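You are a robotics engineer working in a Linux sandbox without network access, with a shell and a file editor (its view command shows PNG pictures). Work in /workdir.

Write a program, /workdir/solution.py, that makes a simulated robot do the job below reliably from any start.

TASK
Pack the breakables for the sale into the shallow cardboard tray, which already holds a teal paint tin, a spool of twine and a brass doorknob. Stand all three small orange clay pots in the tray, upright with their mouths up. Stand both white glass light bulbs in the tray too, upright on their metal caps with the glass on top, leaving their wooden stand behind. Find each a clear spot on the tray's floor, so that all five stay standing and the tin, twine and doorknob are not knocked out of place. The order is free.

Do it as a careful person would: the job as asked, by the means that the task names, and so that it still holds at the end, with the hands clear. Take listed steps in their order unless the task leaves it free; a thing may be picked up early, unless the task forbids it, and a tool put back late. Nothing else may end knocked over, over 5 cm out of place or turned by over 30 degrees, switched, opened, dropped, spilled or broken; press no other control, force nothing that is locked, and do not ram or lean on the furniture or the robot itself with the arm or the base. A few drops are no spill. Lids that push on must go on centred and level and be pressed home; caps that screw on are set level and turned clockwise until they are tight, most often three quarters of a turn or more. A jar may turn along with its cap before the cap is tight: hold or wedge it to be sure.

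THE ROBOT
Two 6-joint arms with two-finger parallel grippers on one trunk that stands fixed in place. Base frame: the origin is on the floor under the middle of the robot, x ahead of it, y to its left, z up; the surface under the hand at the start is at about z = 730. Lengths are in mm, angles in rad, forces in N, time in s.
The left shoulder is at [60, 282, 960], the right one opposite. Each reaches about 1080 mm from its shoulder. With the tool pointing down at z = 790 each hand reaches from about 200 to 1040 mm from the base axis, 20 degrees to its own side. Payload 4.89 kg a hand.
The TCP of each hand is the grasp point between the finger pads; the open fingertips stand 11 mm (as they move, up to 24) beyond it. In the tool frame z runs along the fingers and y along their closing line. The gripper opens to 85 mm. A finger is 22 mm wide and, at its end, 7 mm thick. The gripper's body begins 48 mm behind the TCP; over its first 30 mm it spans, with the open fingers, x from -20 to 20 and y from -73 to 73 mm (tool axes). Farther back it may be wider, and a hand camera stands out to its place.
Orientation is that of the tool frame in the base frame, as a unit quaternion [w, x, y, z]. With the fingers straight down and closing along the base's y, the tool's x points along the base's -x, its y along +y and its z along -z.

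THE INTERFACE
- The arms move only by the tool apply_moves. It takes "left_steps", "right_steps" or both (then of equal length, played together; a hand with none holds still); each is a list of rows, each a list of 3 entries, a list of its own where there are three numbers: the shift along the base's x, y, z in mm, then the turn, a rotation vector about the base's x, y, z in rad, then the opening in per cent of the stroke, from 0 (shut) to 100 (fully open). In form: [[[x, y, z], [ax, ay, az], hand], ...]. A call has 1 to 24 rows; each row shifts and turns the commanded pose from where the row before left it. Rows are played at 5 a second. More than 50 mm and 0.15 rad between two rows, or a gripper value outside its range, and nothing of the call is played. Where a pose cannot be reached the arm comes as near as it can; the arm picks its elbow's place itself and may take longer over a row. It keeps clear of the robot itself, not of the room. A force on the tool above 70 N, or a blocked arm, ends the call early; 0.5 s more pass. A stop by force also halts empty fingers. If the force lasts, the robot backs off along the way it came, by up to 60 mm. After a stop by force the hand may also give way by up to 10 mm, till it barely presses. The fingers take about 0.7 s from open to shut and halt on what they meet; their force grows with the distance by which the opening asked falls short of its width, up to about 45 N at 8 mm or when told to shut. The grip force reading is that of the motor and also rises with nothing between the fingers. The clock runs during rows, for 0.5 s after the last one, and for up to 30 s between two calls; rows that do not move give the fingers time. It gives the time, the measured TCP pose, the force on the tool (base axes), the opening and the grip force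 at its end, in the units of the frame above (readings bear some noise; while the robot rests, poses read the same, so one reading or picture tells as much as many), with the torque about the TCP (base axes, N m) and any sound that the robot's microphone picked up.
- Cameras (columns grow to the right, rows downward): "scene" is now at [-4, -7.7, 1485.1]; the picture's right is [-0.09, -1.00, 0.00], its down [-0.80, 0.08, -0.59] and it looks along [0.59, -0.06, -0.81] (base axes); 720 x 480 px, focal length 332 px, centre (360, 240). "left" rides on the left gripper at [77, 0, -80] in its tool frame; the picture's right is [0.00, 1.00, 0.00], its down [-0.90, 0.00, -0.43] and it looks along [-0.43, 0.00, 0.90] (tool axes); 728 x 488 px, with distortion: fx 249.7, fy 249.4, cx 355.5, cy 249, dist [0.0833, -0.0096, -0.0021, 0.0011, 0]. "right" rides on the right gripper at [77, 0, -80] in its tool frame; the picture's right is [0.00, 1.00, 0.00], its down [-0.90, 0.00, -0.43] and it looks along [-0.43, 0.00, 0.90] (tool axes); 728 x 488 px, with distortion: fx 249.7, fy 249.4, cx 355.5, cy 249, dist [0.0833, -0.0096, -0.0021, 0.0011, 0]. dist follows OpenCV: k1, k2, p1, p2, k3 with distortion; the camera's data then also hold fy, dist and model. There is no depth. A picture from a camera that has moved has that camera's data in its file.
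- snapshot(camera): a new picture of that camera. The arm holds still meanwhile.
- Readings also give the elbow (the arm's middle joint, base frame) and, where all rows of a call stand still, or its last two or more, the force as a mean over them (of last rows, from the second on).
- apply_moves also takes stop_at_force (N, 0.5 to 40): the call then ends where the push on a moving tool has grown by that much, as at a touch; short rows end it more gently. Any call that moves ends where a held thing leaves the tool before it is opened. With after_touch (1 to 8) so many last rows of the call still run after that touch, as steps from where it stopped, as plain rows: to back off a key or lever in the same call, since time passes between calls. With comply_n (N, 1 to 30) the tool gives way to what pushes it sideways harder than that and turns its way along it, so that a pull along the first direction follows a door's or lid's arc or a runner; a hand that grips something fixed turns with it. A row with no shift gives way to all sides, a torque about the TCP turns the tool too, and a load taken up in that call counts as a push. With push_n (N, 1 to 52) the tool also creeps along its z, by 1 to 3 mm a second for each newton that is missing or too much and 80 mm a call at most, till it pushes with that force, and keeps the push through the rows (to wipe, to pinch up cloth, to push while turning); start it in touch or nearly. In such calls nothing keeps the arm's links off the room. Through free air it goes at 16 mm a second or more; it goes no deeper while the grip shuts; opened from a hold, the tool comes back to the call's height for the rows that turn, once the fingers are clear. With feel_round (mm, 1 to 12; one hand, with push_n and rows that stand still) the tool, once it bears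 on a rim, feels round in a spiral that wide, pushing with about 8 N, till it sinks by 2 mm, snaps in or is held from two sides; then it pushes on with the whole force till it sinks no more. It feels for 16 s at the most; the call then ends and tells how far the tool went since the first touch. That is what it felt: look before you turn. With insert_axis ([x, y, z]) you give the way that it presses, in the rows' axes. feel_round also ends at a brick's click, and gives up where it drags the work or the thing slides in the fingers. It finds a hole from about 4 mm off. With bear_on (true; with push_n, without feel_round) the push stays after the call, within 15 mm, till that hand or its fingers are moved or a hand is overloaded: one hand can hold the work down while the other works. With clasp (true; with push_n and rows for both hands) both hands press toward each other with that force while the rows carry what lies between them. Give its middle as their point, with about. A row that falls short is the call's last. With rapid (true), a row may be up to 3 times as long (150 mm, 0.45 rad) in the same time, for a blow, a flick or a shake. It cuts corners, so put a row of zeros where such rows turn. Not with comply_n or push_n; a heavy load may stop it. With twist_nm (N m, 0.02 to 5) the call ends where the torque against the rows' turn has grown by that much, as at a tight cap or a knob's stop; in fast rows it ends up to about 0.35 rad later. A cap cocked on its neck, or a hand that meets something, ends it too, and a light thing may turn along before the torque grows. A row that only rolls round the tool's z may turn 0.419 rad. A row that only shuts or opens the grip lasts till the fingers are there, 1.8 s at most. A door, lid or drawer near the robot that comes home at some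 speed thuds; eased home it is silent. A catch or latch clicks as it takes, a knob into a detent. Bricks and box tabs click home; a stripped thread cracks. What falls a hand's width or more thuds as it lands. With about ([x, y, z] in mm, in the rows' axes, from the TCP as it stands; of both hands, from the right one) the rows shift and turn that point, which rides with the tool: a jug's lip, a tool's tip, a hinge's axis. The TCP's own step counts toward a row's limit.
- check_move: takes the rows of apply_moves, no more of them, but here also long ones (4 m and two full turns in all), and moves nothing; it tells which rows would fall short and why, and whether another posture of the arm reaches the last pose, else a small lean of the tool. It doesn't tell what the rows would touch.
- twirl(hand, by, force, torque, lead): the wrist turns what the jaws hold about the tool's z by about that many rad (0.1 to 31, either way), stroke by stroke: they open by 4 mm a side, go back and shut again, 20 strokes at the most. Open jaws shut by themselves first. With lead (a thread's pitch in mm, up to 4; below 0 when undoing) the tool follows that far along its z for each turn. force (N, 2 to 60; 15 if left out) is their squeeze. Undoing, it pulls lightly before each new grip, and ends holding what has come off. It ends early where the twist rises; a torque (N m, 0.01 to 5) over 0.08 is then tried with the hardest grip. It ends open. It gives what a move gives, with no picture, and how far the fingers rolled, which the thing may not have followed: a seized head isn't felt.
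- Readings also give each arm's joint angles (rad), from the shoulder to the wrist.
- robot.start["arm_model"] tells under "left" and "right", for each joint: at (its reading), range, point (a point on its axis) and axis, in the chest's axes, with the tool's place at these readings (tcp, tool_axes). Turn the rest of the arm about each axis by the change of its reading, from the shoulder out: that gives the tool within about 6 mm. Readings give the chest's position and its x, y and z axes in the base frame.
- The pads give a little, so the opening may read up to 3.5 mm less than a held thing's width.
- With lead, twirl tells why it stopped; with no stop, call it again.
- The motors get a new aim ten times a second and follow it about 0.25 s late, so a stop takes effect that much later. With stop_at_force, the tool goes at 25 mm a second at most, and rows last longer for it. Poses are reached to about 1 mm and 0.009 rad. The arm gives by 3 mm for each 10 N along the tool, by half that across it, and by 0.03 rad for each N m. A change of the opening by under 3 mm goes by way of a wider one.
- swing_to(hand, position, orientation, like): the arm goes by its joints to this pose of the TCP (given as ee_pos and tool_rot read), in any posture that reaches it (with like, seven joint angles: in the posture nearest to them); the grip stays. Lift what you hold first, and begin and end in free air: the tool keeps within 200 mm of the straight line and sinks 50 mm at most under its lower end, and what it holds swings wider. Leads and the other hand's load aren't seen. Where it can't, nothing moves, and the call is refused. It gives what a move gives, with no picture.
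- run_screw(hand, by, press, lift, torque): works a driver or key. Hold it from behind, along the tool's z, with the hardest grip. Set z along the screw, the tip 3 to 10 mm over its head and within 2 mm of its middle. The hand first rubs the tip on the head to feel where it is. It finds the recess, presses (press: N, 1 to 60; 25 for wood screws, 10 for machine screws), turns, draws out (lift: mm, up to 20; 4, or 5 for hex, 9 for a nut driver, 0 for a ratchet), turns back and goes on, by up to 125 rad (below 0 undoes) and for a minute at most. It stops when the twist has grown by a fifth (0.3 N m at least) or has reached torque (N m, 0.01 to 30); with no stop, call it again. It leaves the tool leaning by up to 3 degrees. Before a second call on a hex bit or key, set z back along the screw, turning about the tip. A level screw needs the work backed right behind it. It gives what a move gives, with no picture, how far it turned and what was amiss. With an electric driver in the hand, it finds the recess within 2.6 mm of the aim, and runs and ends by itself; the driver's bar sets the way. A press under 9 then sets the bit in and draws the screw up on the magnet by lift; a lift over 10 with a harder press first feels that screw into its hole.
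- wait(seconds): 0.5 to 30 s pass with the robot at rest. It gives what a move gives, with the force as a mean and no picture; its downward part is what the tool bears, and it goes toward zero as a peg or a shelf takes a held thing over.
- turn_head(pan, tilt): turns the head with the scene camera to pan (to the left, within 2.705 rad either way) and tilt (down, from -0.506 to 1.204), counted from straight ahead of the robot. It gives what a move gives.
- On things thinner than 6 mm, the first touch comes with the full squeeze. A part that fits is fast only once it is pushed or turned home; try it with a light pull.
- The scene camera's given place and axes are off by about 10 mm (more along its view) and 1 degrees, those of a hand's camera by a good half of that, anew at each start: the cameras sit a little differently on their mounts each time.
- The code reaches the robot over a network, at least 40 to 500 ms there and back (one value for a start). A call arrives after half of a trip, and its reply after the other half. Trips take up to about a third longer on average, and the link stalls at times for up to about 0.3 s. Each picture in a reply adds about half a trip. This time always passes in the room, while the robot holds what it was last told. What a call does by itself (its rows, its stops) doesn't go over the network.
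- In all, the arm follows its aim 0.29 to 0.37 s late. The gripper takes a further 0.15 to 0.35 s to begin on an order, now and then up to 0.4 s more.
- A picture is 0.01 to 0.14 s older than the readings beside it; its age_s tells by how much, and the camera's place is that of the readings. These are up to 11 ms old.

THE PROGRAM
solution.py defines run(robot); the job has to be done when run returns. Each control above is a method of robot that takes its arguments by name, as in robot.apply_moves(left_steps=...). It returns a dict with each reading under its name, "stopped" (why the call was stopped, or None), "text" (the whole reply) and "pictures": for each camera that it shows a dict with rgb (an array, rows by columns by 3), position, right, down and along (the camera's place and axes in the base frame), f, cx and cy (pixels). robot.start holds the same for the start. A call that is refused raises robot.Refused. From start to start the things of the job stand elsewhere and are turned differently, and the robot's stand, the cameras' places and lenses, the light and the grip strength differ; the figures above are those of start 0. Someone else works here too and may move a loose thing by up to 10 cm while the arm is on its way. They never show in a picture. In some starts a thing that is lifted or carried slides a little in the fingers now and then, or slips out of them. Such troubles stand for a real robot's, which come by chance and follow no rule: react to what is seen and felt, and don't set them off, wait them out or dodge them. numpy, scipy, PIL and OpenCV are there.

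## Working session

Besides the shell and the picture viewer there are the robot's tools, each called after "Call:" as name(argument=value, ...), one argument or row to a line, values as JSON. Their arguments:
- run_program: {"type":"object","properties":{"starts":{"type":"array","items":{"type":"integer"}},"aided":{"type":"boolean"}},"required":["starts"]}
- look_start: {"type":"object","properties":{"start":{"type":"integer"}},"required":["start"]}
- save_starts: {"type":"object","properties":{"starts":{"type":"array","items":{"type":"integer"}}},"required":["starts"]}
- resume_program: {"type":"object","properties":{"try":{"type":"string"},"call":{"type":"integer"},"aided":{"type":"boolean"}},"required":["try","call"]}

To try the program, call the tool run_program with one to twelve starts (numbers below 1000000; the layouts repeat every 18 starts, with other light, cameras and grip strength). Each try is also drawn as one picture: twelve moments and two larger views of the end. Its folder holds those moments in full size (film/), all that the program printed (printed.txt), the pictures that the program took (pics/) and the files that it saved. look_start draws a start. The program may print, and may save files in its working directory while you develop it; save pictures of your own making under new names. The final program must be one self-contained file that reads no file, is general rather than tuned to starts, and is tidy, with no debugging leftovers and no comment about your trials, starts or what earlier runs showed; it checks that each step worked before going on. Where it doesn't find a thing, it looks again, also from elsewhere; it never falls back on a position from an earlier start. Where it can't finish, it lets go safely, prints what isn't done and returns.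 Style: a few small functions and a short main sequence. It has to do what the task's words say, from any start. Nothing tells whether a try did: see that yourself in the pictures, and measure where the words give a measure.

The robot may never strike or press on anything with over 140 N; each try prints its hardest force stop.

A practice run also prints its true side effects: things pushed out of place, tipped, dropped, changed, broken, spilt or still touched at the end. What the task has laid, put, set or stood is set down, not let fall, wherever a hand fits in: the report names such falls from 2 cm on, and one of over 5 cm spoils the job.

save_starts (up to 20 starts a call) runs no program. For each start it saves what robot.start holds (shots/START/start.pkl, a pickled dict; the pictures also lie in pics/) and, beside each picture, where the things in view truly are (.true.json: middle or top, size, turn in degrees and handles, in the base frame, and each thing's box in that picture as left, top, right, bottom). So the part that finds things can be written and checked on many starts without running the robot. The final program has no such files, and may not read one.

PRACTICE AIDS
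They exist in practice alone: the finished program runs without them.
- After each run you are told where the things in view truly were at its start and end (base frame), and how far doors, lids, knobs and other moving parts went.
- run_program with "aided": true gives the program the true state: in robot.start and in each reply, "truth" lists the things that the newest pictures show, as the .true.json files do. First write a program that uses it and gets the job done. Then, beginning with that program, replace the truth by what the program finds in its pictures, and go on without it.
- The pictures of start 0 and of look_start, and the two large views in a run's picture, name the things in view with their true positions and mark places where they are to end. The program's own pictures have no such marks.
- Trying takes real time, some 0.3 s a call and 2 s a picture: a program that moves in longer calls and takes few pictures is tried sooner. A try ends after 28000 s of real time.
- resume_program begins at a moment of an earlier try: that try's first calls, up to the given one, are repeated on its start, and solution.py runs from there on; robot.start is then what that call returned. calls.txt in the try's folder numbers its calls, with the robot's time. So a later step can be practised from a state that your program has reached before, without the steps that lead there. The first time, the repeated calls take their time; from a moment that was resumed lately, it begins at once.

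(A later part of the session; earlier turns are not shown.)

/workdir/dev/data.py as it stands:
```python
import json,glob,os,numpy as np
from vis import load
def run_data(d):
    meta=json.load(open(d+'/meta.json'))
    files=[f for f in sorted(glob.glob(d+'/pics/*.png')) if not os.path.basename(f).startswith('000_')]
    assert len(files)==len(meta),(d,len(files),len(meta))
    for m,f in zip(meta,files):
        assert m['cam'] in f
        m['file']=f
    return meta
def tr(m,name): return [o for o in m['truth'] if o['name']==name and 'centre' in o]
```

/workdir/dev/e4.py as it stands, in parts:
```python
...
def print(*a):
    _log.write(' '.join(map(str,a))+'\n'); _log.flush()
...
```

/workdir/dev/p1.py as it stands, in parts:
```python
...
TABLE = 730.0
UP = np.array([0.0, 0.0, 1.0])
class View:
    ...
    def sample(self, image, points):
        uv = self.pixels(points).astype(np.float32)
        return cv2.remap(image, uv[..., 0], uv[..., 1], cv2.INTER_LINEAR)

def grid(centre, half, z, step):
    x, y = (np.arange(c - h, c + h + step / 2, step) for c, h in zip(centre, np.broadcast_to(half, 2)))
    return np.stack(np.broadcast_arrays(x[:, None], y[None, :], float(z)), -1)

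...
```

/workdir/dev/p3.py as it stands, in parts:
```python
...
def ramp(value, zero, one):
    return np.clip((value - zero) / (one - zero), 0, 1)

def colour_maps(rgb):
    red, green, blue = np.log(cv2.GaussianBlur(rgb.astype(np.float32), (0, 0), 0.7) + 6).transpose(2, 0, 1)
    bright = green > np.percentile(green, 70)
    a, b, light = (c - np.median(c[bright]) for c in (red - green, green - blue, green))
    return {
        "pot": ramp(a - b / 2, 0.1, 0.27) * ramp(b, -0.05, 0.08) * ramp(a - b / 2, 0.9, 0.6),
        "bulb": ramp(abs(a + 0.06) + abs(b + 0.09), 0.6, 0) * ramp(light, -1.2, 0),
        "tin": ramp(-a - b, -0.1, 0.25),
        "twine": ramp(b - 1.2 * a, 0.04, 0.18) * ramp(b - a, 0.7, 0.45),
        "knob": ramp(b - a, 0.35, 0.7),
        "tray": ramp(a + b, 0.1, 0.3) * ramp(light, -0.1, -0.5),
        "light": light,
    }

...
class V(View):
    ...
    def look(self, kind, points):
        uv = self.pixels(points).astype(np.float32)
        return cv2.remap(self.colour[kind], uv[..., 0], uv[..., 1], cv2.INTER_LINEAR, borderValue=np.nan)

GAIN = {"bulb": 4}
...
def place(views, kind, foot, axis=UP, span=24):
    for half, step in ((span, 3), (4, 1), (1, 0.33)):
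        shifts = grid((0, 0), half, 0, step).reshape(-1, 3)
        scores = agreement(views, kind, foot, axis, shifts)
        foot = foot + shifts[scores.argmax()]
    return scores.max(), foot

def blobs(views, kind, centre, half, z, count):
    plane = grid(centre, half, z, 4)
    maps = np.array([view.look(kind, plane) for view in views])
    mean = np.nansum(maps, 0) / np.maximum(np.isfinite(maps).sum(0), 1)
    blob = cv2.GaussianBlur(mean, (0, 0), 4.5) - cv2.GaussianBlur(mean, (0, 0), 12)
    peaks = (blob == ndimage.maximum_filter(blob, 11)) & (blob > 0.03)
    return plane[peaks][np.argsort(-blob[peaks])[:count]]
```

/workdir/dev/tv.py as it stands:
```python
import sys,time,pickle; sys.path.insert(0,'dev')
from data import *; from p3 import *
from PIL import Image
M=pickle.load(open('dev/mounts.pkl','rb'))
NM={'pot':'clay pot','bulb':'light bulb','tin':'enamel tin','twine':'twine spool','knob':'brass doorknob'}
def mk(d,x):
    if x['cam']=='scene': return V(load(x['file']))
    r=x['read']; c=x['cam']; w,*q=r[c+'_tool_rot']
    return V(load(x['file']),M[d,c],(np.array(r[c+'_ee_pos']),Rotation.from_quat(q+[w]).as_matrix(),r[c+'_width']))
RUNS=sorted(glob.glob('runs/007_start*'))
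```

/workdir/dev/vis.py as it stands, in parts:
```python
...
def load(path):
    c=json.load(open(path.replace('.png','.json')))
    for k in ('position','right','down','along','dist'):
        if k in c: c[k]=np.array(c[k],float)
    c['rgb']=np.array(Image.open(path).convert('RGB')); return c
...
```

View /workdir/v.png

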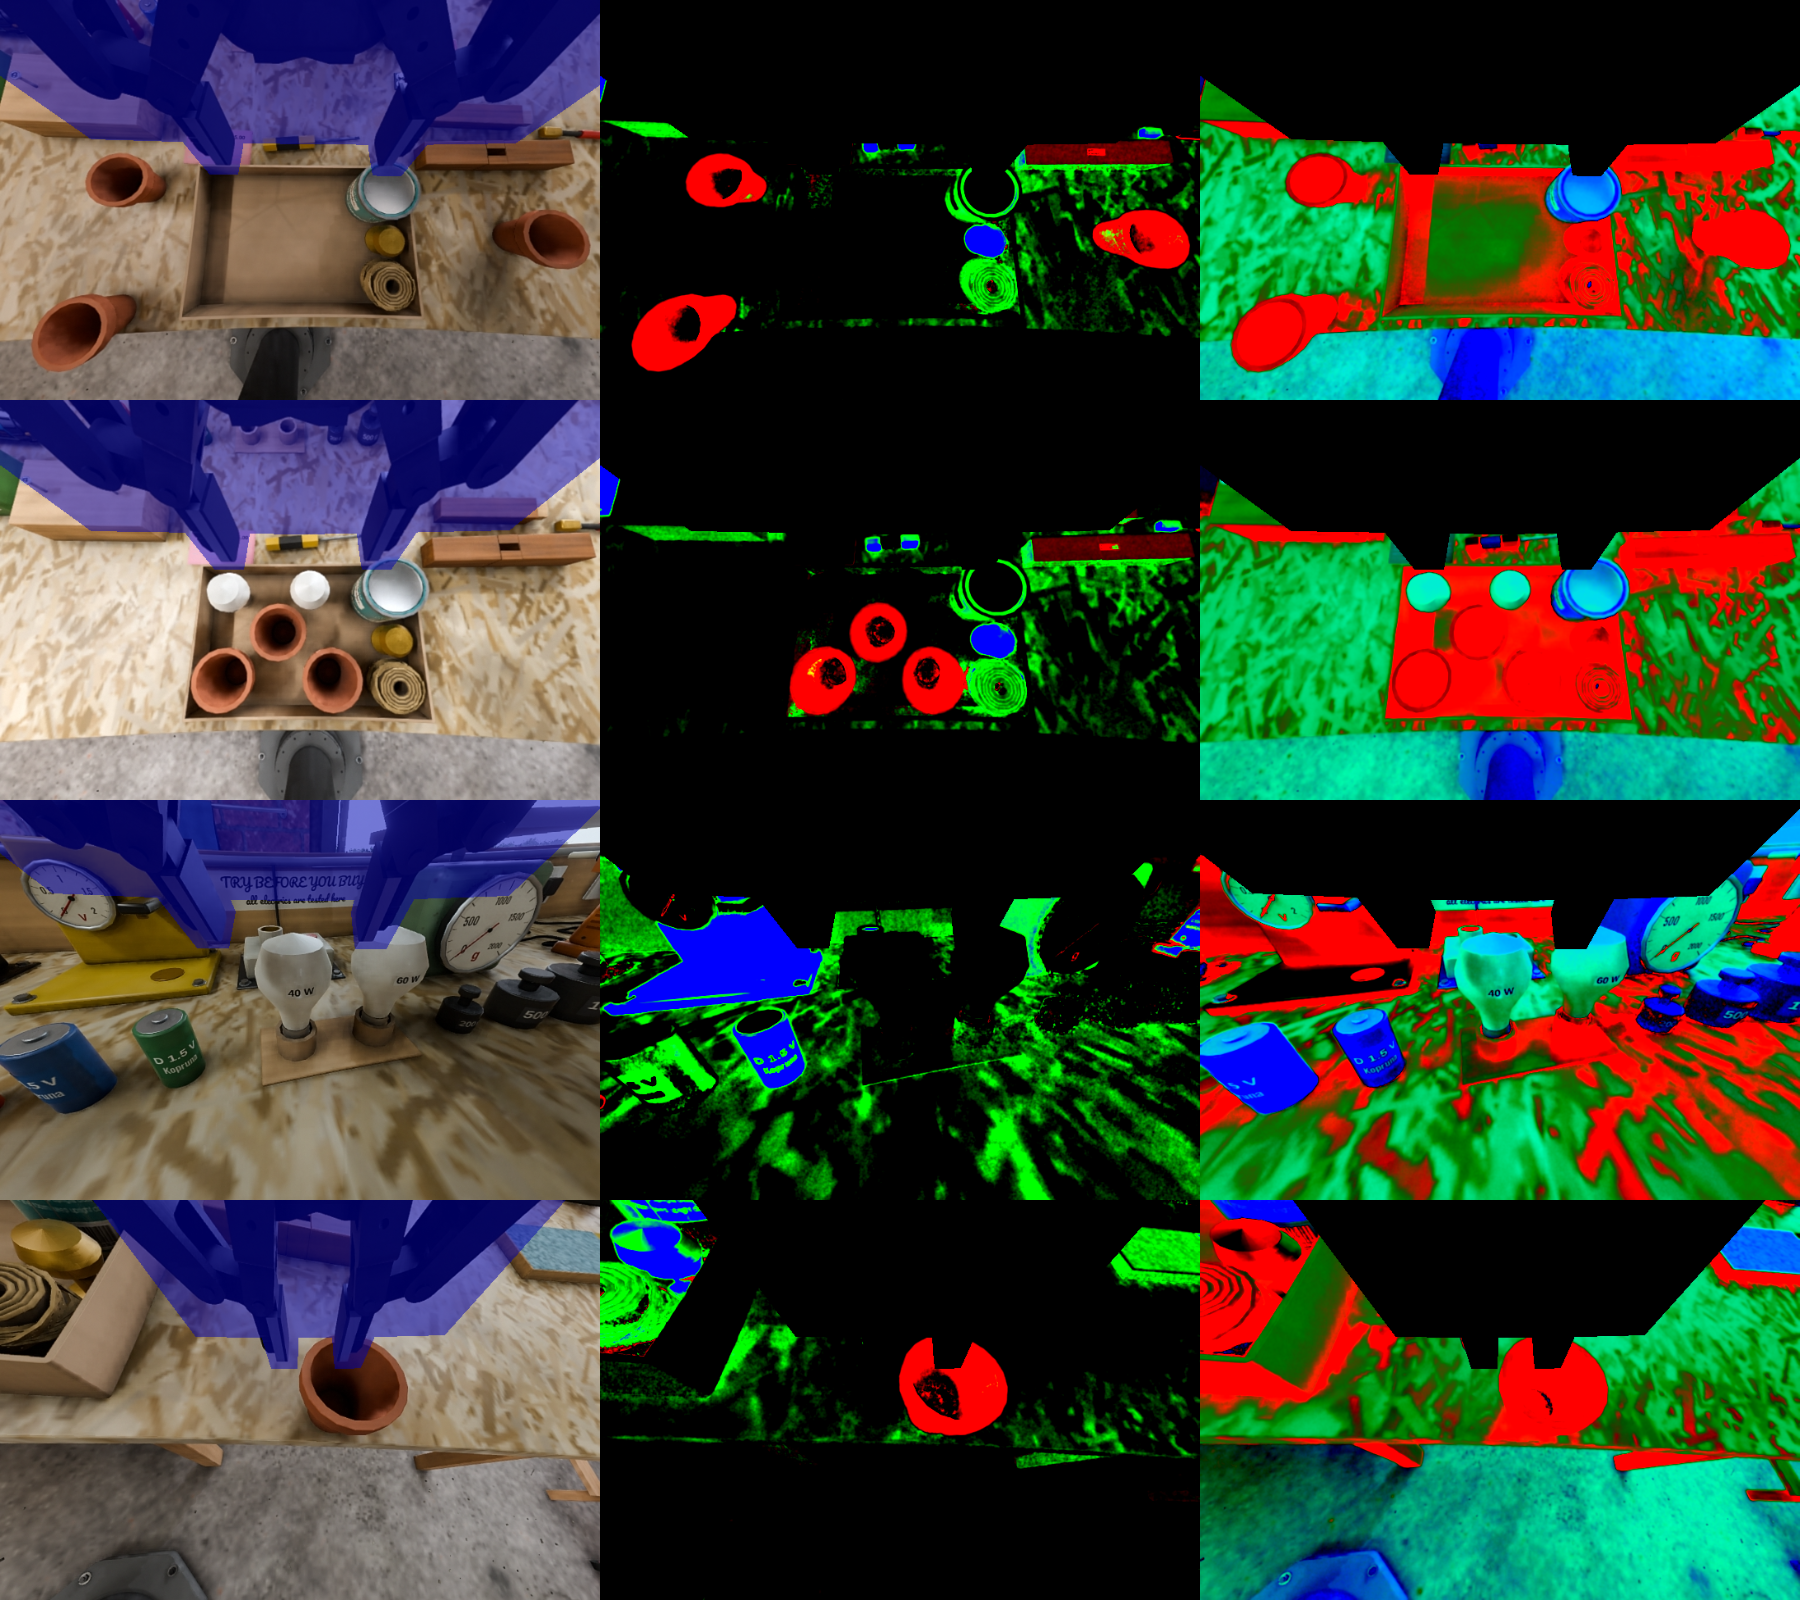

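```bash
cd /workdir; cat >> dev/p3.py <<'E'

TRAY = np.array([120.0, 180.0])
RIM = TABLE + 55
def spin(yaw): return Rotation.from_rotvec(yaw * UP).as_matrix()
def overhead(views, kind, points):
    maps = np.array([view.look(kind, points) for view in views])
    return np.nansum(maps, 0) / np.maximum(np.isfinite(maps).sum(0), 1)

def rough_tray(views):
    best = []
    for yaw in np.radians(np.arange(-90, 90, 10)):
        plane = grid((0, 0), 650, RIM, 8) @ spin(yaw).T + [600, 0, 0]
        card = overhead(views, "tray", plane)
        contrast = cv2.blur(card, (45, 29)) - cv2.blur(card, (55, 39))
        best.append((contrast.max(), *plane.reshape(-1, 3)[contrast.argmax()][:2], yaw))
    return np.array(max(best))

def fit_tray(views, guess):
    t = np.linspace(-0.9, 0.9, 16)[:, None]
    normals = np.repeat([[1, 0], [-1, 0], [0, 1], [0, -1]], len(t), 0)
    rim = (normals + normals[:, ::-1] * np.tile(t, (4, 1))) * (TRAY - 3)
    x, y, yaw = guess
    for half, step, turns in ((48, 3, np.arange(-10, 10.1, 1.25)), (3, 0.5, np.arange(-1, 1.1, 0.25))):
        shifts = grid((x, y), half, RIM, step).reshape(-1, 1, 3)
        found = []
        for turned in yaw + np.radians(turns):
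            inner, top, outer = (shifts + (rim + d * normals) @ spin(turned).T[:2] for d in (-6, 0, 6))
            lit = overhead(views, "light", top)
            scores = np.tanh(3 * (lit - overhead(views, "light", inner))).mean(1) + np.tanh(3 * (overhead(views, "warm", top) - overhead(views, "warm", outer))).mean(1)
            found.append((scores.max(), *shifts[scores.argmax(), 0, :2], turned))
        score, x, y, yaw = max(found)
    return score, np.array([x, y, yaw])
E
sed -i 's/"light": light,/"light": light, "warm": a + b,/' dev/p3.py
cat > dev/t7.py <<'E'
from tv import *
np.set_printoptions(precision=1,suppress=True,linewidth=200)
for d in RUNS:
    m=run_data(d); vs=[mk(d,x) for x in m[:8]]; end=mk(d,m[-1])
    T=np.array(tr(m[7],'cob tray')[0]['centre'])
    t=time.time()
    f=lambda g: '%.2f %s'%(g[0],np.r_[g[1:3]-T[:2],np.degrees(g[3])])
    g=rough_tray(vs[:7]); s='all '+f(g)+' hands '+f(rough_tray(vs[:6]))+' scene '+f(rough_tray(vs[6:7]))
    for v in (vs[7],end):
        sc,p=fit_tray([v],g[1:]); s+=' | '+f(np.r_[sc,p])
    print(d[9:],s,'%.1fs'%(time.time()-t))
    for v in (vs[7],end):
      s='    '
      for k,z in (('tin',820),('knob',780),('twine',785)):
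        c=blobs([v],k,T[:2],TRAY-25,z,4)
        r=sorted([place([v],k,np.r_[p[:2],734]) for p in c],key=lambda r:-r[0])
        o=np.array(tr(m[7],NM[k])[0]['centre'])
        s+=' %s %.2f %s (%s)'%(k,r[0][0],(r[0][1]-o)[:2],' '.join('%.2f'%x[0] for x in r[1:]))
      print(s)
    t=time.time()
    c=blobs(vs[:6],'pot',(650,0),(450,800),785,8)
    r=sorted([place(vs[:6],'pot',np.r_[p[:2],730]) for p in c],key=lambda r:-r[0])
    P=np.array([o['centre'] for x in m[:8] for o in tr(x,'clay pot')])
    print('     pots',' '.join('%.2f:%.1f'%(s,np.linalg.norm(P[:,:2]-p[:2],axis=1).min()) for s,p in r),'%.1fs'%(time.time()-t))
E
python3 dev/t7.py
```

```text
start0 all 0.25 [ 616.5 -375.5   50. ] hands 0.19 [ -4.8  62.7 -10. ] scene 0.25 [ 616.5 -375.5   50. ] | 0.00 [ 565.5 -426.5   61. ] | 0.00 [ 565.5 -426.5   61. ] 0.5s
     tin 0.90 [ 0.7 -0. ] () knob 0.91 [-0.7 -1.7] () twine 0.64 [ 0.7 -2.3] (0.30 0.09)
     tin 0.89 [ 0.7 -0.7] (0.18 0.18) knob 0.94 [-0.7 -1.3] () twine 0.63 [ 2. -2.] (0.27 0.10 0.07)
     pots 0.96:1.0 0.96:1.1 0.96:0.7 0.13:337.0 0.12:246.1 0.08:239.7 0.07:258.7 0.05:308.0 0.2s
start1 all 0.22 [ 644.8 -372.3   70. ] hands 0.16 [  3. 146.   0.] scene 0.22 [ 638.6 -404.8   20. ] | 0.00 [ 593.8 -423.3   81. ] | 0.00 [ 593.8 -423.3   81. ] 0.5s
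     tin 0.93 [1.  0.3] () knob 0.95 [ 0.7 -1. ] () twine 0.65 [-1.   0.3] (0.31 0.11)
     tin 0.91 [ 2.  -1.7] (0.27 0.24) knob 0.95 [ 1. -2.] () twine 0.62 [ 3.  -4.7] (0.36 0.13)
     pots 0.96:1.4 0.95:2.8 0.95:1.0 0.20:262.2 0.13:162.2 0.12:164.7 0.12:193.6 0.07:243.7 0.2s
start12 all 0.23 [ 633.9 -402.3   70. ] hands 0.20 [-5. 82.  0.] scene 0.23 [ 633.9 -402.3   70. ] | 0.00 [ 582.9 -453.3   81. ] | 0.00 [ 582.9 -453.3   81. ] 0.5s
     tin 0.91 [0.3 0.3] () knob 0.94 [-0.7 -2.3] () twine 0.68 [ 1.3 -3. ] (0.29 0.13)
     tin 0.90 [ 1.3 -0.7] (0.20 0.19) knob 0.95 [-0.4 -1. ] () twine 0.67 [ 0.  -2.7] (0.29 0.15)
     pots 0.96:0.7 0.95:1.4 0.95:0.7 0.20:319.7 0.13:282.5 0.11:294.8 0.10:277.1 0.10:284.9 0.2s
start14 all 0.24 [ 620.9 -354.4   60. ] hands 0.16 [-13.5  62.3 -10. ] scene 0.24 [ 620.9 -354.4   60. ] | 0.00 [ 569.9 -405.4   71. ] | 0.00 [ 569.9 -405.4   71. ] 0.5s
     tin 0.88 [1.6 0.3] () knob 0.92 [ 0.7 -1.3] () twine 0.61 [-1.7  2. ] (0.30 0.06)
     tin 0.84 [ 1.3 -0. ] (0.19 0.18) knob 0.90 [-0.7 -0.3] () twine 0.55 [-2.  1.] (0.27 0.09 0.07)
     pots 0.96:1.7 0.96:0.5 0.96:1.4 0.96:1.4 0.17:409.9 0.12:203.0 0.08:324.8 0.06:244.6 0.2s
start16 all 0.23 [ 592.8 -450.2  -10. ] hands 0.15 [-18.5 146.7  60. ] scene 0.24 [ 592.8 -450.2  -10. ] | 0.00 [ 541.8 -501.2    1. ] | 0.00 [ 541.8 -501.2    1. ] 0.5s
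     tin 0.90 [ 0.3 -0.3] () knob 0.95 [-1. -0.] () twine 0.69 [ 0.3 -1.7] (0.30 0.14)
     tin 0.90 [ 0.6 -0.7] (0.18 0.17) knob 0.96 [-1.   0.3] () twine 0.69 [ 0.7 -2. ] (0.26 0.17 0.10)
     pots 0.96:2.4 0.95:1.1 0.93:0.7 0.18:382.8 0.16:498.3 0.14:277.1 0.05:246.2 0.04:228.8 0.2s
start17 all 0.23 [ 635.9 -359.5   70. ] hands 0.18 [-13.5  62.3 -10. ] scene 0.23 [ 635.9 -359.5   70. ] | 0.00 [ 584.9 -410.5   81. ] | 0.00 [ 584.9 -410.5   81. ] 0.5s
     tin 0.90 [ 1.3 -0.7] () knob 0.95 [-0.3 -0.7] () twine 0.68 [ 0.3 -1.3] (0.28 0.14)
     tin 0.86 [ 1.3 -1.7] (0.20 0.20) knob 0.94 [ 0.3 -1. ] () twine 0.65 [ 0.3 -2.3] (0.28 0.19 0.09)
     pots 0.96:0.3 0.96:1.4 0.91:1.2 0.14:146.2 0.12:185.4 0.11:277.0 0.04:286.2 0.1s
start2 all 0.23 [ 628.4 -400.    20. ] hands 0.18 [-5. 82.  0.] scene 0.23 [ 631.1 -407.5   20. ] | 0.00 [ 577.4 -451.    31. ] | 0.00 [ 577.4 -451.    31. ] 0.5s
     tin 0.91 [ 0.6 -0.3] () knob 0.93 [ 0.3 -3. ] () twine 0.65 [-1.4  0.7] (0.27 0.12)
     tin 0.89 [ 1.  -0.3] (0.26 0.19) knob 0.93 [-0.3 -2. ] () twine 0.63 [ 1.7 -2. ] (0.26 0.12 0.09)
     pots 0.96:1.9 0.96:0.8 0.94:0.0 0.20:363.0 0.15:354.8 0.10:145.2 0.08:196.9 0.05:244.9 0.2s
start4 all 0.25 [ 638.6 -404.8   20. ] hands 0.19 [-5. 74.  0.] scene 0.25 [ 638.6 -404.8   20. ] | 0.00 [ 587.6 -455.8   31. ] | 0.00 [ 587.6 -455.8   31. ] 0.5s
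     tin 0.90 [0.7 0.3] () knob 0.90 [-1.7 -0.7] () twine 0.61 [ 0.6 -1.7] (0.28 0.05)
     tin 0.87 [ 1. -1.] (0.18 0.18) knob 0.88 [ 0.3 -2. ] () twine 0.63 [ 2.  -2.3] (0.28 0.11)
     pots 0.96:2.2 0.96:0.0 0.95:0.8 0.24:251.0 0.10:219.7 0.09:216.7 0.09:190.9 0.05:292.9 0.1s
start7 all 0.25 [ 620.9 -382.4   40. ] hands 0.18 [  3. 136.   0.] scene 0.25 [ 621.6 -369.3   50. ] | 0.00 [ 569.9 -433.4   51. ] | 0.00 [ 569.9 -433.4   51. ] 0.5s
     tin 0.90 [ 1.7 -0. ] () knob 0.91 [ 0.6 -1.3] () twine 0.63 [-0.7  1.3] (0.30 0.11)
     tin 0.86 [ 2.3 -0.7] (0.19 0.19) knob 0.93 [-0.  -0.3] () twine 0.62 [ 1.3 -2.7] (0.28 0.16 0.12)
     pots 0.96:2.3 0.96:1.5 0.95:0.7 0.12:348.0 0.12:322.0 0.11:278.2 0.10:370.3 0.10:295.6 0.2s
start8 all 0.24 [ 677.7 -382.1   70. ] hands 0.18 [  0.2  33.6 -50. ] scene 0.25 [ 677.7 -382.1   70. ] | 0.00 [ 626.7 -433.1   81. ] | 0.00 [ 626.7 -433.1   81. ] 0.5s
     tin 0.90 [ 1.6 -1.3] () knob 0.93 [ 0.3 -3. ] () twine 0.65 [-1.4  0.7] (0.29)
     tin 0.83 [ 1.7 -2.3] (0.23 0.20) knob 0.94 [-0.3 -2. ] () twine 0.61 [ 1.3 -3.3] (0.32 0.13 0.12)
     pots 0.96:0.9 0.94:0.7 0.90:1.2 0.18:323.9 0.12:115.9 0.09:125.1 0.09:144.1 0.08:120.3 0.2s
```

```bash
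cd /workdir; cat >> dev/p3.py <<'E'

def rim_search(views, centre, span, step, yaws):
    best = []
    for yaw in yaws:
        plane = grid((0, 0), TRAY + span + 9, RIM, step) @ spin(yaw).T + [*centre, 0]
        light, warm = (overhead(views, k, plane) for k in ("light", "warm"))
        score = 0
        for axis, sign in itertools.product((0, 1), (1, -1)):
            inward = lambda image, mm: np.roll(image, sign * round(mm / step), axis)
            edge = np.tanh(3 * (light - inward(light, 6))) + np.tanh(3 * (warm - inward(warm, -6)))
            line = ndimage.uniform_filter1d(edge, int(2 * TRAY[1 - axis] / step) - 3 | 1, 1 - axis)
            score = score + inward(line, 3 - TRAY[axis]) / 8
        score[np.linalg.norm(plane[..., :2] - centre, axis=-1) > span] = -1
        best.append((score.max(), *plane.reshape(-1, 3)[score.argmax(), :2], yaw))
    return np.array(max(best))
E
cat > dev/t8.py <<'E'
from tv import *
np.set_printoptions(precision=1,suppress=True,linewidth=200)
for d in RUNS:
    m=run_data(d); vs=[mk(d,x) for x in m[:8]]; end=mk(d,m[-1])
    T=np.array(tr(m[7],'cob tray')[0]['centre'])
    t=time.time()
    f=lambda g: '%.2f %s'%(g[0],np.r_[g[1:3]-T[:2],np.degrees(g[3])])
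    Y=np.radians(np.arange(-44,46,3))
    s=' hands '+f(rim_search(vs[:2],(550,0),300,3,Y))+' scene '+f(rim_search(vs[6:7],(550,0),300,3,Y))+' top '+f(rim_search(vs[7:8],(550,0),300,3,Y))+' wrong '+f(rim_search(vs[6:7],(550,0),300,3,Y[:10]))
    for v in (vs[7],end):
        s+=' | '+f(rim_search([v],T[:2]+[5,7],30,1,np.radians(np.arange(-2,2.1,.5))))
    print(d[9:],s,'%.1fs'%(time.time()-t))
E
python3 dev/t8.py
python3 - <<'E'
import json,glob,numpy as np
for s in range(18):
    T={}
    for f in glob.glob(f'/workdir/shots/{s}/pics/*.true.json'):
        j=json.load(open(f)); j=j['things'] if isinstance(j,dict) else j
        for o in j:
            if 'centre' in o: T[o['name'],tuple(o['centre'])]=o
    out=[]
    for k,p in T.items():
        if k[0]!='clay pot': continue
        g=[]
        for kk,o in T.items():
            if kk==k or o['foot_top_z'][1]<765 or o['foot_top_z'][0]<720 or o.get('tilt',0)>5: continue
            a=np.radians(o['yaw']); d=np.array(p['centre'][:2])-o['centre'][:2]
            l=np.abs([d@[np.cos(a),np.sin(a)],d@[-np.sin(a),np.cos(a)]])-np.array(o['size'][:2])/2
            gap=np.linalg.norm(d)-80 if o['name']=='clay pot' else np.linalg.norm(np.maximum(l,0))-40
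            g.append((round(gap),o['name'],o['foot_top_z'][1]))
        out.append((p['foot_top_z'][0],min(g)))
    print(s,out)
E
```

```text
start0  hands 0.21 [  -2.1 -176.4    1. ] scene 0.31 [-20.3   9.3   1. ] top 0.35 [-2.2  3.6  1. ] wrong 0.16 [-74.7  58.1 -23. ] | 0.39 [-2.  2.  0.] | 0.49 [-2.   2.1 -0.5] 1.8s
start1  hands 0.17 [-7.2 -3.5  1. ] scene 0.33 [-4.3  2.6  1. ] top 0.33 [-1.3  2.7  1. ] wrong 0.16 [324.8 -58.5 -26. ] | 0.36 [-2.  2.  0.] | 0.48 [-2.  2.  0.] 1.4s
start12  hands 0.21 [-7.3 -0.5  1. ] scene 0.30 [-21.8  -7.7  -2. ] top 0.41 [-1.3  2.7  1. ] wrong 0.15 [-39.9  -1.7 -44. ] | 0.41 [-3.  2.  0.] | 0.52 [-3.  2.  0.] 1.4s
start14  hands 0.19 [  -0.3 -270.5    1. ] scene 0.25 [-10.6  13.2  -2. ] top 0.35 [-2.   2.5  1. ] wrong 0.16 [-64.2  50.9 -23. ] | 0.37 [-2.  3.  0.] | 0.47 [-3.  3.  0.] 1.4s
start16  hands 0.19 [-26.6 -28.    1. ] scene 0.33 [-12.3 -16.5  -2. ] top 0.34 [-0.2  2.4  1. ] wrong 0.16 [-222.9   98.2  -23. ] | 0.37 [3. 3. 0.] | 0.48 [-3.   3.1 -0.5] 1.4s
start17  hands 0.19 [  -0.2 -276.5    1. ] scene 0.37 [-2.   2.5  1. ] top 0.33 [-2.   2.5  1. ] wrong 0.15 [318.5 -62.1 -20. ] | 0.39 [-2.  3.  0.] | 0.51 [-2.  3.  0.] 1.4s
start2  hands 0.19 [-7.3 -0.5  1. ] scene 0.27 [ 5.8  9.4 -2. ] top 0.35 [-1.3 -0.3  1. ] wrong 0.15 [-12.6  13.6 -44. ] | 0.35 [-1.9 -1.1  1. ] | 0.47 [-3.  3.  0.] 1.4s
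start4  hands 0.19 [  -1.  -186.4    1. ] scene 0.24 [ 7.3 26.8  1. ] top 0.37 [-1.3  2.7  1. ] wrong 0.18 [ 64.6 343.2 -20. ] | 0.39 [-1.   2.9  0.5] | 0.48 [-3.   2.1 -0.5] 1.4s
start7  hands 0.20 [-2.  -5.4  1. ] scene 0.21 [-11.6  27.5   1. ] top 0.33 [-2.2  0.6  1. ] wrong 0.17 [ 60.6 154.  -29. ] | 0.37 [-2.  2.  0.] | 0.49 [-2.  3.  0.] 1.4s
start8  hands 0.22 [  -1.7 -247.4    1. ] scene 0.33 [11.9 -0.8 -2. ] top 0.34 [ 0.   2.6 -2. ] wrong 0.17 [341.5 -70.8 -23. ] | 0.36 [ 4.   2.  -0.5] | 0.44 [-2.   2.1 -0.5] 1.3sTraceback (most recent call last):
  File "<stdin>", line 13, in <module>
KeyError: 'foot_top_z'
```

```bash
cd /workdir; cat > dev/t9.py <<'E'
from tv import *
rows=[]
for d in ('runs/007_start1','runs/007_start14'):
    m=run_data(d); T=np.array(tr(m[7],'cob tray')[0]['centre'])
    row=[]
    for i in (7,-1,6):
        v=mk(d,m[i]); G=grid(T[:2],(150,200),RIM,.66)
        im=v.sample(v.rgb,G).copy()
        e=(np.abs(np.max(np.abs(G[...,:2]-T[:2])-TRAY,axis=-1))<.34)&((np.indices(G.shape[:2]).sum(0)//6)%3==0)
        im[e]=(0,255,0); row.append(im[::-1,::-1])
    rows.append(np.hstack(row))
Image.fromarray(np.vstack(rows)).save('v.png')
v=mk(d,m[7]); 
for n,t,h in (((1,0),(0,1),120),((-1,0),(0,1),120),((0,1),(1,0),180),((0,-1),(1,0),180)):
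    P=np.array([[np.r_[T[:2]+np.array(n)*(h+o)+np.array(t)*s,RIM] for s in range(-50,51,2)] for o in range(-12,9)])
    print(n,np.nanmean(v.look('light',P),1).round(2)); print('   ',np.nanmean(v.look('warm',P),1).round(2))
E
python3 dev/t9.py
python3 - <<'E'
import json,glob,numpy as np
for s in range(18):
    T={}
    for f in glob.glob(f'/workdir/shots/{s}/pics/*.true.json'):
        j=json.load(open(f)); j=j['things'] if isinstance(j,dict) else j
        for o in j:
            if 'centre' in o and 'foot_top_z' in o: T[o['name'],tuple(o['centre'])]=o
    out=[]
    for k,p in T.items():
        if k[0]!='clay pot': continue
        g=[]
        for kk,o in T.items():
            if kk==k or o['foot_top_z'][1]<765 or o['foot_top_z'][0]<720 or o.get('tilt',0)>5: continue
            a=np.radians(o['yaw']); d=np.array(p['centre'][:2])-o['centre'][:2]
            l=np.abs([d@[np.cos(a),np.sin(a)],d@[-np.sin(a),np.cos(a)]])-np.array(o['size'][:2])/2
            gap=np.linalg.norm(d)-80 if o['name']=='clay pot' else np.linalg.norm(np.maximum(l,0))-40
            g.append((round(gap),o['name'],o['foot_top_z'][1]))
        out.append((p['foot_top_z'][0],min(g)))
    print(s,out)
E
```

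```text
(1, 0) [-0.76 -0.74 -0.71 -0.69 -0.67 -0.63 -0.55 -0.4  -0.26 -0.15 -0.11 -0.11
 -0.13 -0.16 -0.17 -0.18 -0.18 -0.19 -0.2  -0.22 -0.23]
    [0.49 0.49 0.49 0.49 0.48 0.46 0.4  0.3  0.22 0.15 0.13 0.11 0.12 0.12
 0.13 0.13 0.14 0.14 0.15 0.15 0.16]
(-1, 0) [-0.44 -0.41 -0.37 -0.34 -0.31 -0.29 -0.27 -0.22 -0.13 -0.06 -0.03 -0.06
 -0.14 -0.25 -0.31 -0.31 -0.3  -0.29 -0.27 -0.26 -0.25]
    [0.29 0.29 0.28 0.27 0.26 0.25 0.24 0.2  0.14 0.1  0.08 0.09 0.13 0.18
 0.22 0.23 0.23 0.22 0.22 0.22 0.22]
(0, 1) [-0.34 -0.32 -0.31 -0.29 -0.28 -0.28 -0.27 -0.25 -0.19 -0.1  -0.04 -0.
  0.01  0.03  0.06  0.07  0.08  0.09  0.09  0.1   0.1 ]
    [ 0.26  0.26  0.25  0.25  0.24  0.24  0.23  0.22  0.18  0.13  0.09  0.07
  0.05  0.03  0.01 -0.01 -0.02 -0.03 -0.03 -0.04 -0.04]
(0, -1) [-1.15 -1.05 -0.98 -0.94 -0.92 -0.85 -0.66 -0.42 -0.23 -0.15 -0.16 -0.24
 -0.33 -0.4  -0.44 -0.45 -0.44 -0.44 -0.44 -0.44 -0.43]
    [0.34 0.3  0.28 0.29 0.31 0.3  0.22 0.12 0.06 0.05 0.06 0.11 0.17 0.24
 0.29 0.32 0.34 0.36 0.38 0.39 0.39]
0 [(730.0, (91, 'cob tray', 785.0)), (730.0, (99, 'clay pot', 801.0)), (730.0, (82, 'screw block', 790.0))]
1 [(730.0, (86, 'chair leg', 770.0)), (730.0, (131, 'clay pot', 801.0)), (730.0, (57, 'screw block', 790.0))]
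2 [(730.0, (237, 'cob tray', 785.0)), (730.0, (102, 'clay pot', 801.0)), (730.0, (102, 'clay pot', 801.0))]
3 [(730.0, (176, 'chair leg', 770.0)), (730.0, (87, 'cob tray', 785.0)), (730.0, (159, 'clay pot', 801.0))]
4 [(730.0, (139, 'chair leg', 770.0)), (730.0, (69, 'clay pot', 801.0)), (730.0, (69, 'clay pot', 801.0))]
5 [(730.0, (43, 'cob tray', 785.0)), (730.0, (118, 'clay pot', 801.0)), (730.0, (106, 'sold stamp', 808.0))]
6 [(730.0, (33, 'chair leg', 770.0)), (730.0, (164, 'screw block', 790.0)), (730.0, (66, 'screw block', 790.0))]
7 [(730.0, (206, 'chair leg', 770.0)), (730.0, (130, 'clay pot', 801.0)), (730.0, (61, 'cob tray', 785.0))]
8 [(730.0, (36, 'chair leg', 770.0)), (730.0, (72, 'clay pot', 801.0)), (730.0, (72, 'clay pot', 801.0))]
9 [(730.0, (38, 'chair leg', 770.0)), (730.0, (85, 'clay pot', 801.0)), (730.0, (85, 'clay pot', 801.0))]
10 [(730.0, (201, 'chair leg', 770.0)), (730.0, (182, 'clay pot', 801.0)), (730.0, (30, 'cob tray', 785.0))]
11 [(730.0, (100, 'twine spool', 794.0)), (730.0, (61, 'clay pot', 801.0)), (730.0, (61, 'clay pot', 801.0))]
12 [(730.0, (101, 'twine spool', 794.0)), (730.0, (218, 'clay pot', 801.0)), (730.0, (39, 'sold stamp', 808.0))]
13 [(730.0, (69, 'chair leg', 770.0)), (730.0, (145, 'screw block', 790.0)), (730.0, (148, 'screw block', 790.0))]
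14 [(730.0, (109, 'chair leg', 770.0)), (730.0, (128, 'clay pot', 801.0)), (730.0, (99, 'screw block', 790.0))]
15 [(730.0, (87, 'cob tray', 785.0)), (730.0, (75, 'cob tray', 785.0)), (730.0, (158, 'clay pot', 801.0))]
16 [(730.0, (162, 'cob tray', 785.0)), (730.0, (70, 'cob tray', 785.0)), (730.0, (136, 'screw block', 790.0))]
17 [(730.0, (43, 'cob tray', 785.0)), (730.0, (135, 'cob tray', 785.0)), (730.0, (36, 'screw block', 790.0))]
```

View /workdir/v.png

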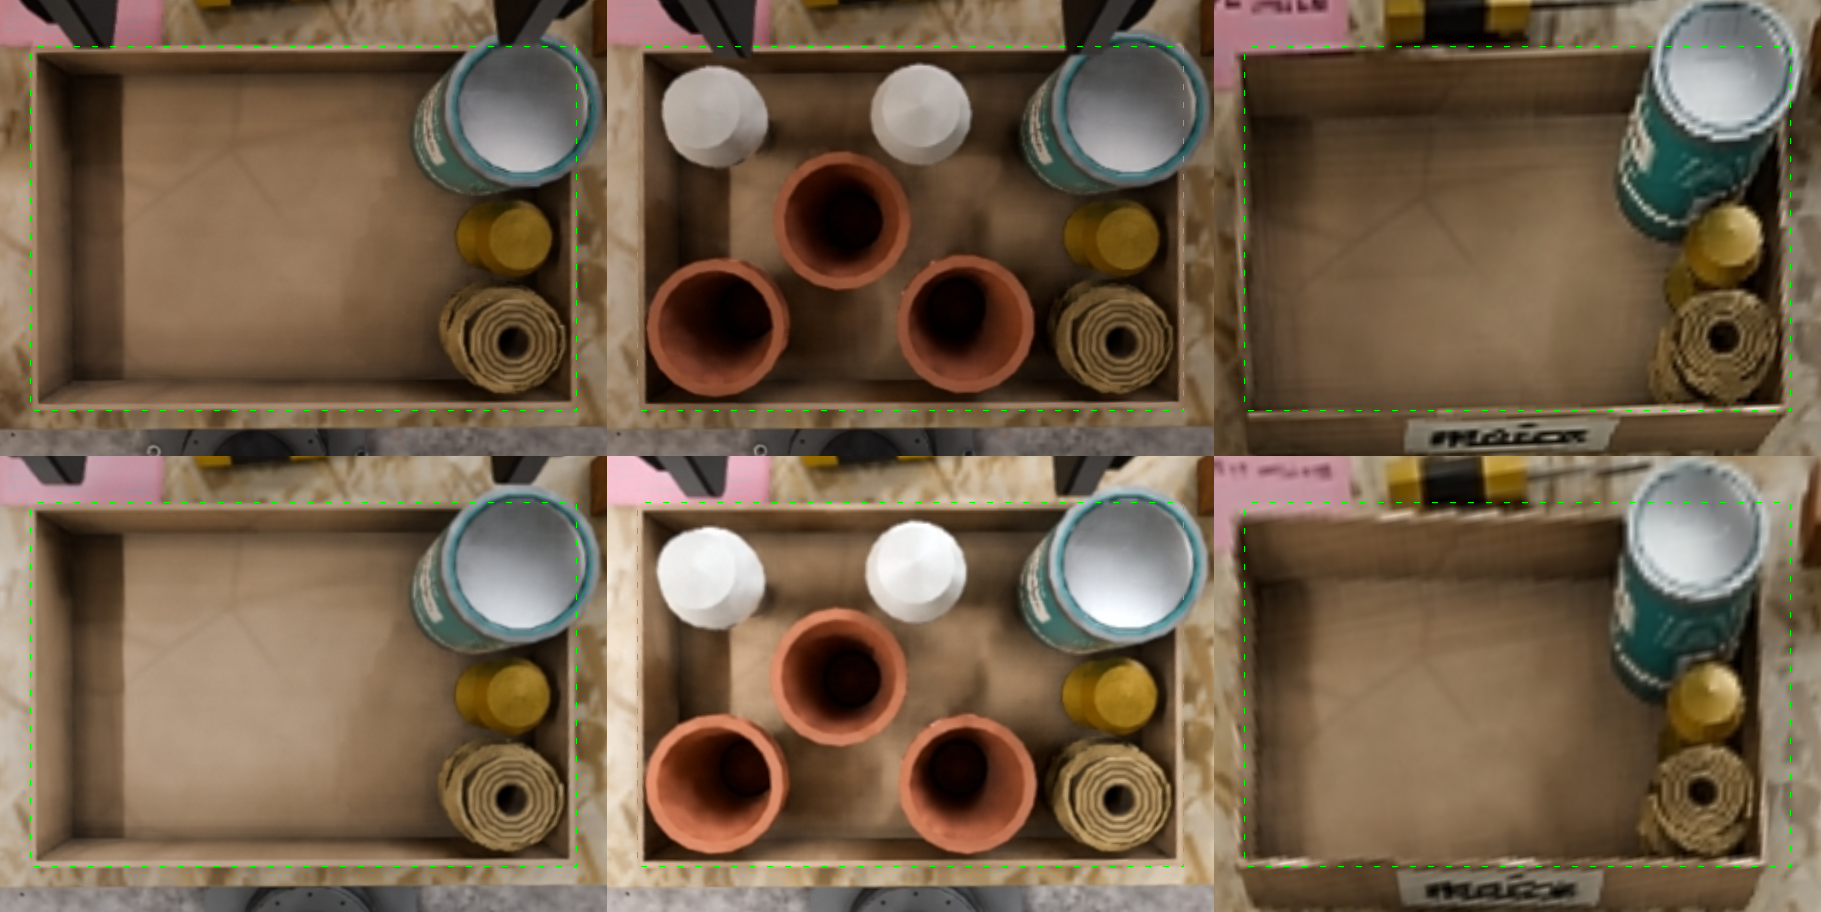

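```bash
cd /workdir; cat >> dev/p3.py <<'E'

TRAY = np.array([115.0, 175.0])
def rim_search(views, centre, span, step, yaws):
    best = []
    for yaw in yaws:
        plane = grid((0, 0), TRAY + span + 9, RIM, step) @ spin(yaw).T + [*centre, 0]
        score, maps = 0, np.array([v.look("light", plane) - v.look("warm", plane) for v in views])
        for axis, sign in itertools.product((0, 1), (1, -1)):
            inward = lambda image, mm: np.roll(image, sign * round(mm / step), axis - 2)
            edge = np.tanh(3 * (inward(maps, -3) - inward(maps, 3)))
            edge = np.nansum(edge, 0) / np.maximum(np.isfinite(edge).sum(0), 1)
            line = ndimage.uniform_filter1d(edge, int(2 * TRAY[1 - axis] / step) | 1, 1 - axis)
            score = score + inward(line, -TRAY[axis]) / 4
        score[np.linalg.norm(plane[..., :2] - centre, axis=-1) > span] = -1
        best.append((score.max(), *plane.reshape(-1, 3)[score.argmax(), :2], yaw))
    return np.array(max(best))
E
python3 dev/t8.py
```

```text
start0  hands 0.43 [ 3.1 -2.5 -2. ] scene 0.66 [-18.3   8.4   1. ] top 0.73 [-0.1 -0.3  1. ] wrong 0.27 [-77.2  54.9 -23. ] | 0.83 [1. 0. 0.] | 0.86 [ 0. -1.  0.] 1.8s
start1  hands 0.38 [-2.2 -4.4  1. ] scene 0.62 [-2.3  4.6  1. ] top 0.68 [0.7 1.7 1. ] wrong 0.26 [324.7 -60.1 -29. ] | 0.76 [ 1. -1.  0.] | 0.81 [ 1. -1.  0.] 1.4s
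start12  hands 0.42 [-5.2 -1.4  1. ] scene 0.67 [-19.9  -8.8  -2. ] top 0.73 [0.7 1.7 1. ] wrong 0.26 [-129.   222.7  -32. ] | 0.81 [-1.  0.  0.] | 0.81 [0. 0. 0.] 1.4s
start14  hands 0.37 [-21.    1.2   1. ] scene 0.49 [-6.7  8.8  4. ] top 0.72 [-0.   1.6  1. ] wrong 0.26 [-205.9  105.3  -20. ] | 0.77 [0. 1. 0.] | 0.82 [0. 1. 0.] 1.5s
start16  hands 0.34 [-31.1   0.9   1. ] scene 0.61 [-10.3 -17.6  -2. ] top 0.78 [-1.1  1.4  1. ] wrong 0.29 [-240.3  101.8  -20. ] | 0.84 [ 0.1 -0.   0.5] | 0.86 [1. 0. 0.] 1.5s
start17  hands 0.36 [-18.    1.2   1. ] scene 0.64 [-0.   1.6  1. ] top 0.70 [-0.   1.6  1. ] wrong 0.28 [-206.9  102.5  -20. ] | 0.78 [-0.1  0.  -0.5] | 0.82 [-0.1  0.  -0.5] 1.3s
start2  hands 0.38 [-13.6  -3.   -2. ] scene 0.68 [ 7.8  8.3 -2. ] top 0.71 [0.7 1.7 1. ] wrong 0.24 [ 10.2  18.9 -23. ] | 0.76 [ 0. -1.  0.] | 0.81 [-1.  0.  0.] 1.3s
start4  hands 0.40 [ 4.4 -0.6 -2. ] scene 0.59 [ 9.3 25.8  1. ] top 0.67 [0.7 1.7 1. ] wrong 0.28 [ 63.8 343.9 -17. ] | 0.72 [ 0.9  0.1 -1. ] | 0.82 [-0.1  0.  -0.5] 1.3s
start7  hands 0.38 [ 6.  -5.6 -2. ] scene 0.52 [-9.6 26.5  1. ] top 0.71 [-0.1 -0.3  1. ] wrong 0.26 [ 156.9 -229.2  -41. ] | 0.79 [1. 0. 0.] | 0.87 [ 1.1 -0.   0.5] 1.3s
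start8  hands 0.46 [ 1.9 -1.4 -2. ] scene 0.49 [14.   1.1 -2. ] top 0.66 [2.  0.7 1. ] wrong 0.27 [340.2 -71.3 -23. ] | 0.77 [ 1. -1.  0.] | 0.80 [ 0. -1.  0.] 1.2s
```

```bash
cd /workdir; cat > dev/t10.py <<'E'
from tv import *
import p3
np.set_printoptions(precision=2,suppress=True,linewidth=200)
D=[]
for d in RUNS:
    m=run_data(d)
    for i in (-7,-6,-4,-3,-1):
        x=m[i]; v=mk(d,x)
        red, green, blue = np.log(cv2.GaussianBlur(v.rgb.astype(np.float32), (0, 0), 0.7) + 6).transpose(2, 0, 1)
        bright = green > np.percentile(green, 70)
        v.abl=[c - np.median(c[bright]) for c in (red - green, green - blue, green)]
        B=[np.array(o['centre'][:2]+[o['foot_top_z'][0]]) for o in tr(x,'light bulb')]
        B=[b for b in B if (b[0]>800)==(i!=-1)]
        D.append((x['tag'],v,B))
def ev(f,g,name):
    p3.GAIN['bulb']=g; out={}
    for tag,v,B in D:
        w=f(*v.abl).astype(np.float32); w[v.hidden]=np.nan; v.colour['bulb']=w
        b=min(B,key=lambda b:-b[1])
        s,p=place([v],'bulb',b+[5,5,0])
        c=blobs([v],'bulb',b[:2],(130,200),812,8)
        hit=min([np.linalg.norm(q[:2]-b[:2]) for q in c]+[99])
        r=[place([v],'bulb',np.r_[q[:2],b[2]]) for q in c]
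        fs=max([s_ for s_,q in r if min(np.linalg.norm(q-x) for x in B)>25]+[0])
        out.setdefault(tag,[]).append([s,fs,*(p-b)[:2],hit])
    print(name,g)
    for k,a in out.items():
        a=np.array(a); print('   %-9s true %.2f..%.2f false %.2f..%.2f err'%(k,a[:,0].min(),a[:,0].mean(),a[:,1].mean(),a[:,1].max()),a[:,2:4].mean(0),np.abs(a[:,2:4]).max(0),'blob',a[:,4].max().round())
sat=lambda a,b: abs(a + 0.06) + abs(b + 0.09)
ev(lambda a,b,l: ramp(sat(a,b), 0.6, 0) * ramp(l, -1.2, 0),4,'base')
ev(lambda a,b,l: ramp(sat(a,b), 0.6, 0) * ramp(l, -1.2, 0),8,'base')
ev(lambda a,b,l: ramp(l-3*sat(a,b), -1.8, 0.3),8,'lin3')
ev(lambda a,b,l: ramp(l-1.5*sat(a,b), -1.2, 0.4),8,'lin1.5')
ev(lambda a,b,l: ramp(l-3*np.maximum(a+b,-a-b-.4), -1.2, 0.8),8,'warm3')
ev(lambda a,b,l: ramp(l-3*np.maximum(a+b,-a-b-.4), -1.2, 0.8)**2,8,'warm3sq')
E
python3 dev/t10.py
```

```text
base 4
   far bulb  true 0.65..0.77 false 0.50..0.66 err [ 1.24 -0.06] [2.32 1.66] blob 7.0
   pre bulb  true 0.47..0.63 false 0.43..0.52 err [0.21 0.69] [28.32  9.99] blob 31.0
   end       true 0.97..0.98 false 0.41..0.49 err [0.76 0.42] [2.32 1.65] blob 4.0
base 8
   far bulb  true 0.73..0.87 false 0.61..0.77 err [ 1.32 -0.01] [2.99 1.99] blob 7.0
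   pre bulb  true 0.47..0.69 false 0.52..0.63 err [2.06 1.27] [28.65 10.32] blob 31.0
   end       true 1.00..1.00 false 0.50..0.61 err [0.92 0.36] [2.98 1.65] blob 4.0
lin3 8
   far bulb  true 0.75..0.88 false 0.61..0.75 err [ 0.89 -0.03] [2.65 2.32] blob 10.0
   pre bulb  true 0.58..0.76 false 0.51..0.61 err [-0.86  0.42] [4.67 1.65] blob 29.0
   end       true 1.00..1.00 false 0.50..0.59 err [0.62 0.36] [1.99 1.65] blob 2.0
lin1.5 8
   far bulb  true 0.75..0.86 false 0.59..0.72 err [ 0.19 -0.19] [2.66 2.32] blob 22.0
   pre bulb  true 0.60..0.78 false 0.48..0.60 err [-1.09  0.47] [4.02 1.32] blob 34.0
   end       true 1.00..1.00 false 0.48..0.59 err [1.15 0.36] [2.98 1.98] blob 6.0
warm3 8
   far bulb  true 0.81..0.92 false 0.59..0.67 err [1.07 0.07] [2.99 2.32] blob 26.0
   pre bulb  true 0.56..0.79 false 0.50..0.59 err [-0.39  0.22] [4.02 1.32] blob 66.0
   end       true 1.00..1.00 false 0.54..0.62 err [0.72 0.52] [2.65 1.98] blob 6.0
warm3sq 8
   far bulb  true 0.83..0.93 false 0.57..0.67 err [1.47 0.12] [2.99 2.65] blob 30.0
   pre bulb  true 0.56..0.81 false 0.48..0.65 err [0.02 0.11] [3.34 1.32] blob 66.0
   end       true 0.98..0.99 false 0.53..0.57 err [1.99 0.92] [3.32 1.66] blob 7.0
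```

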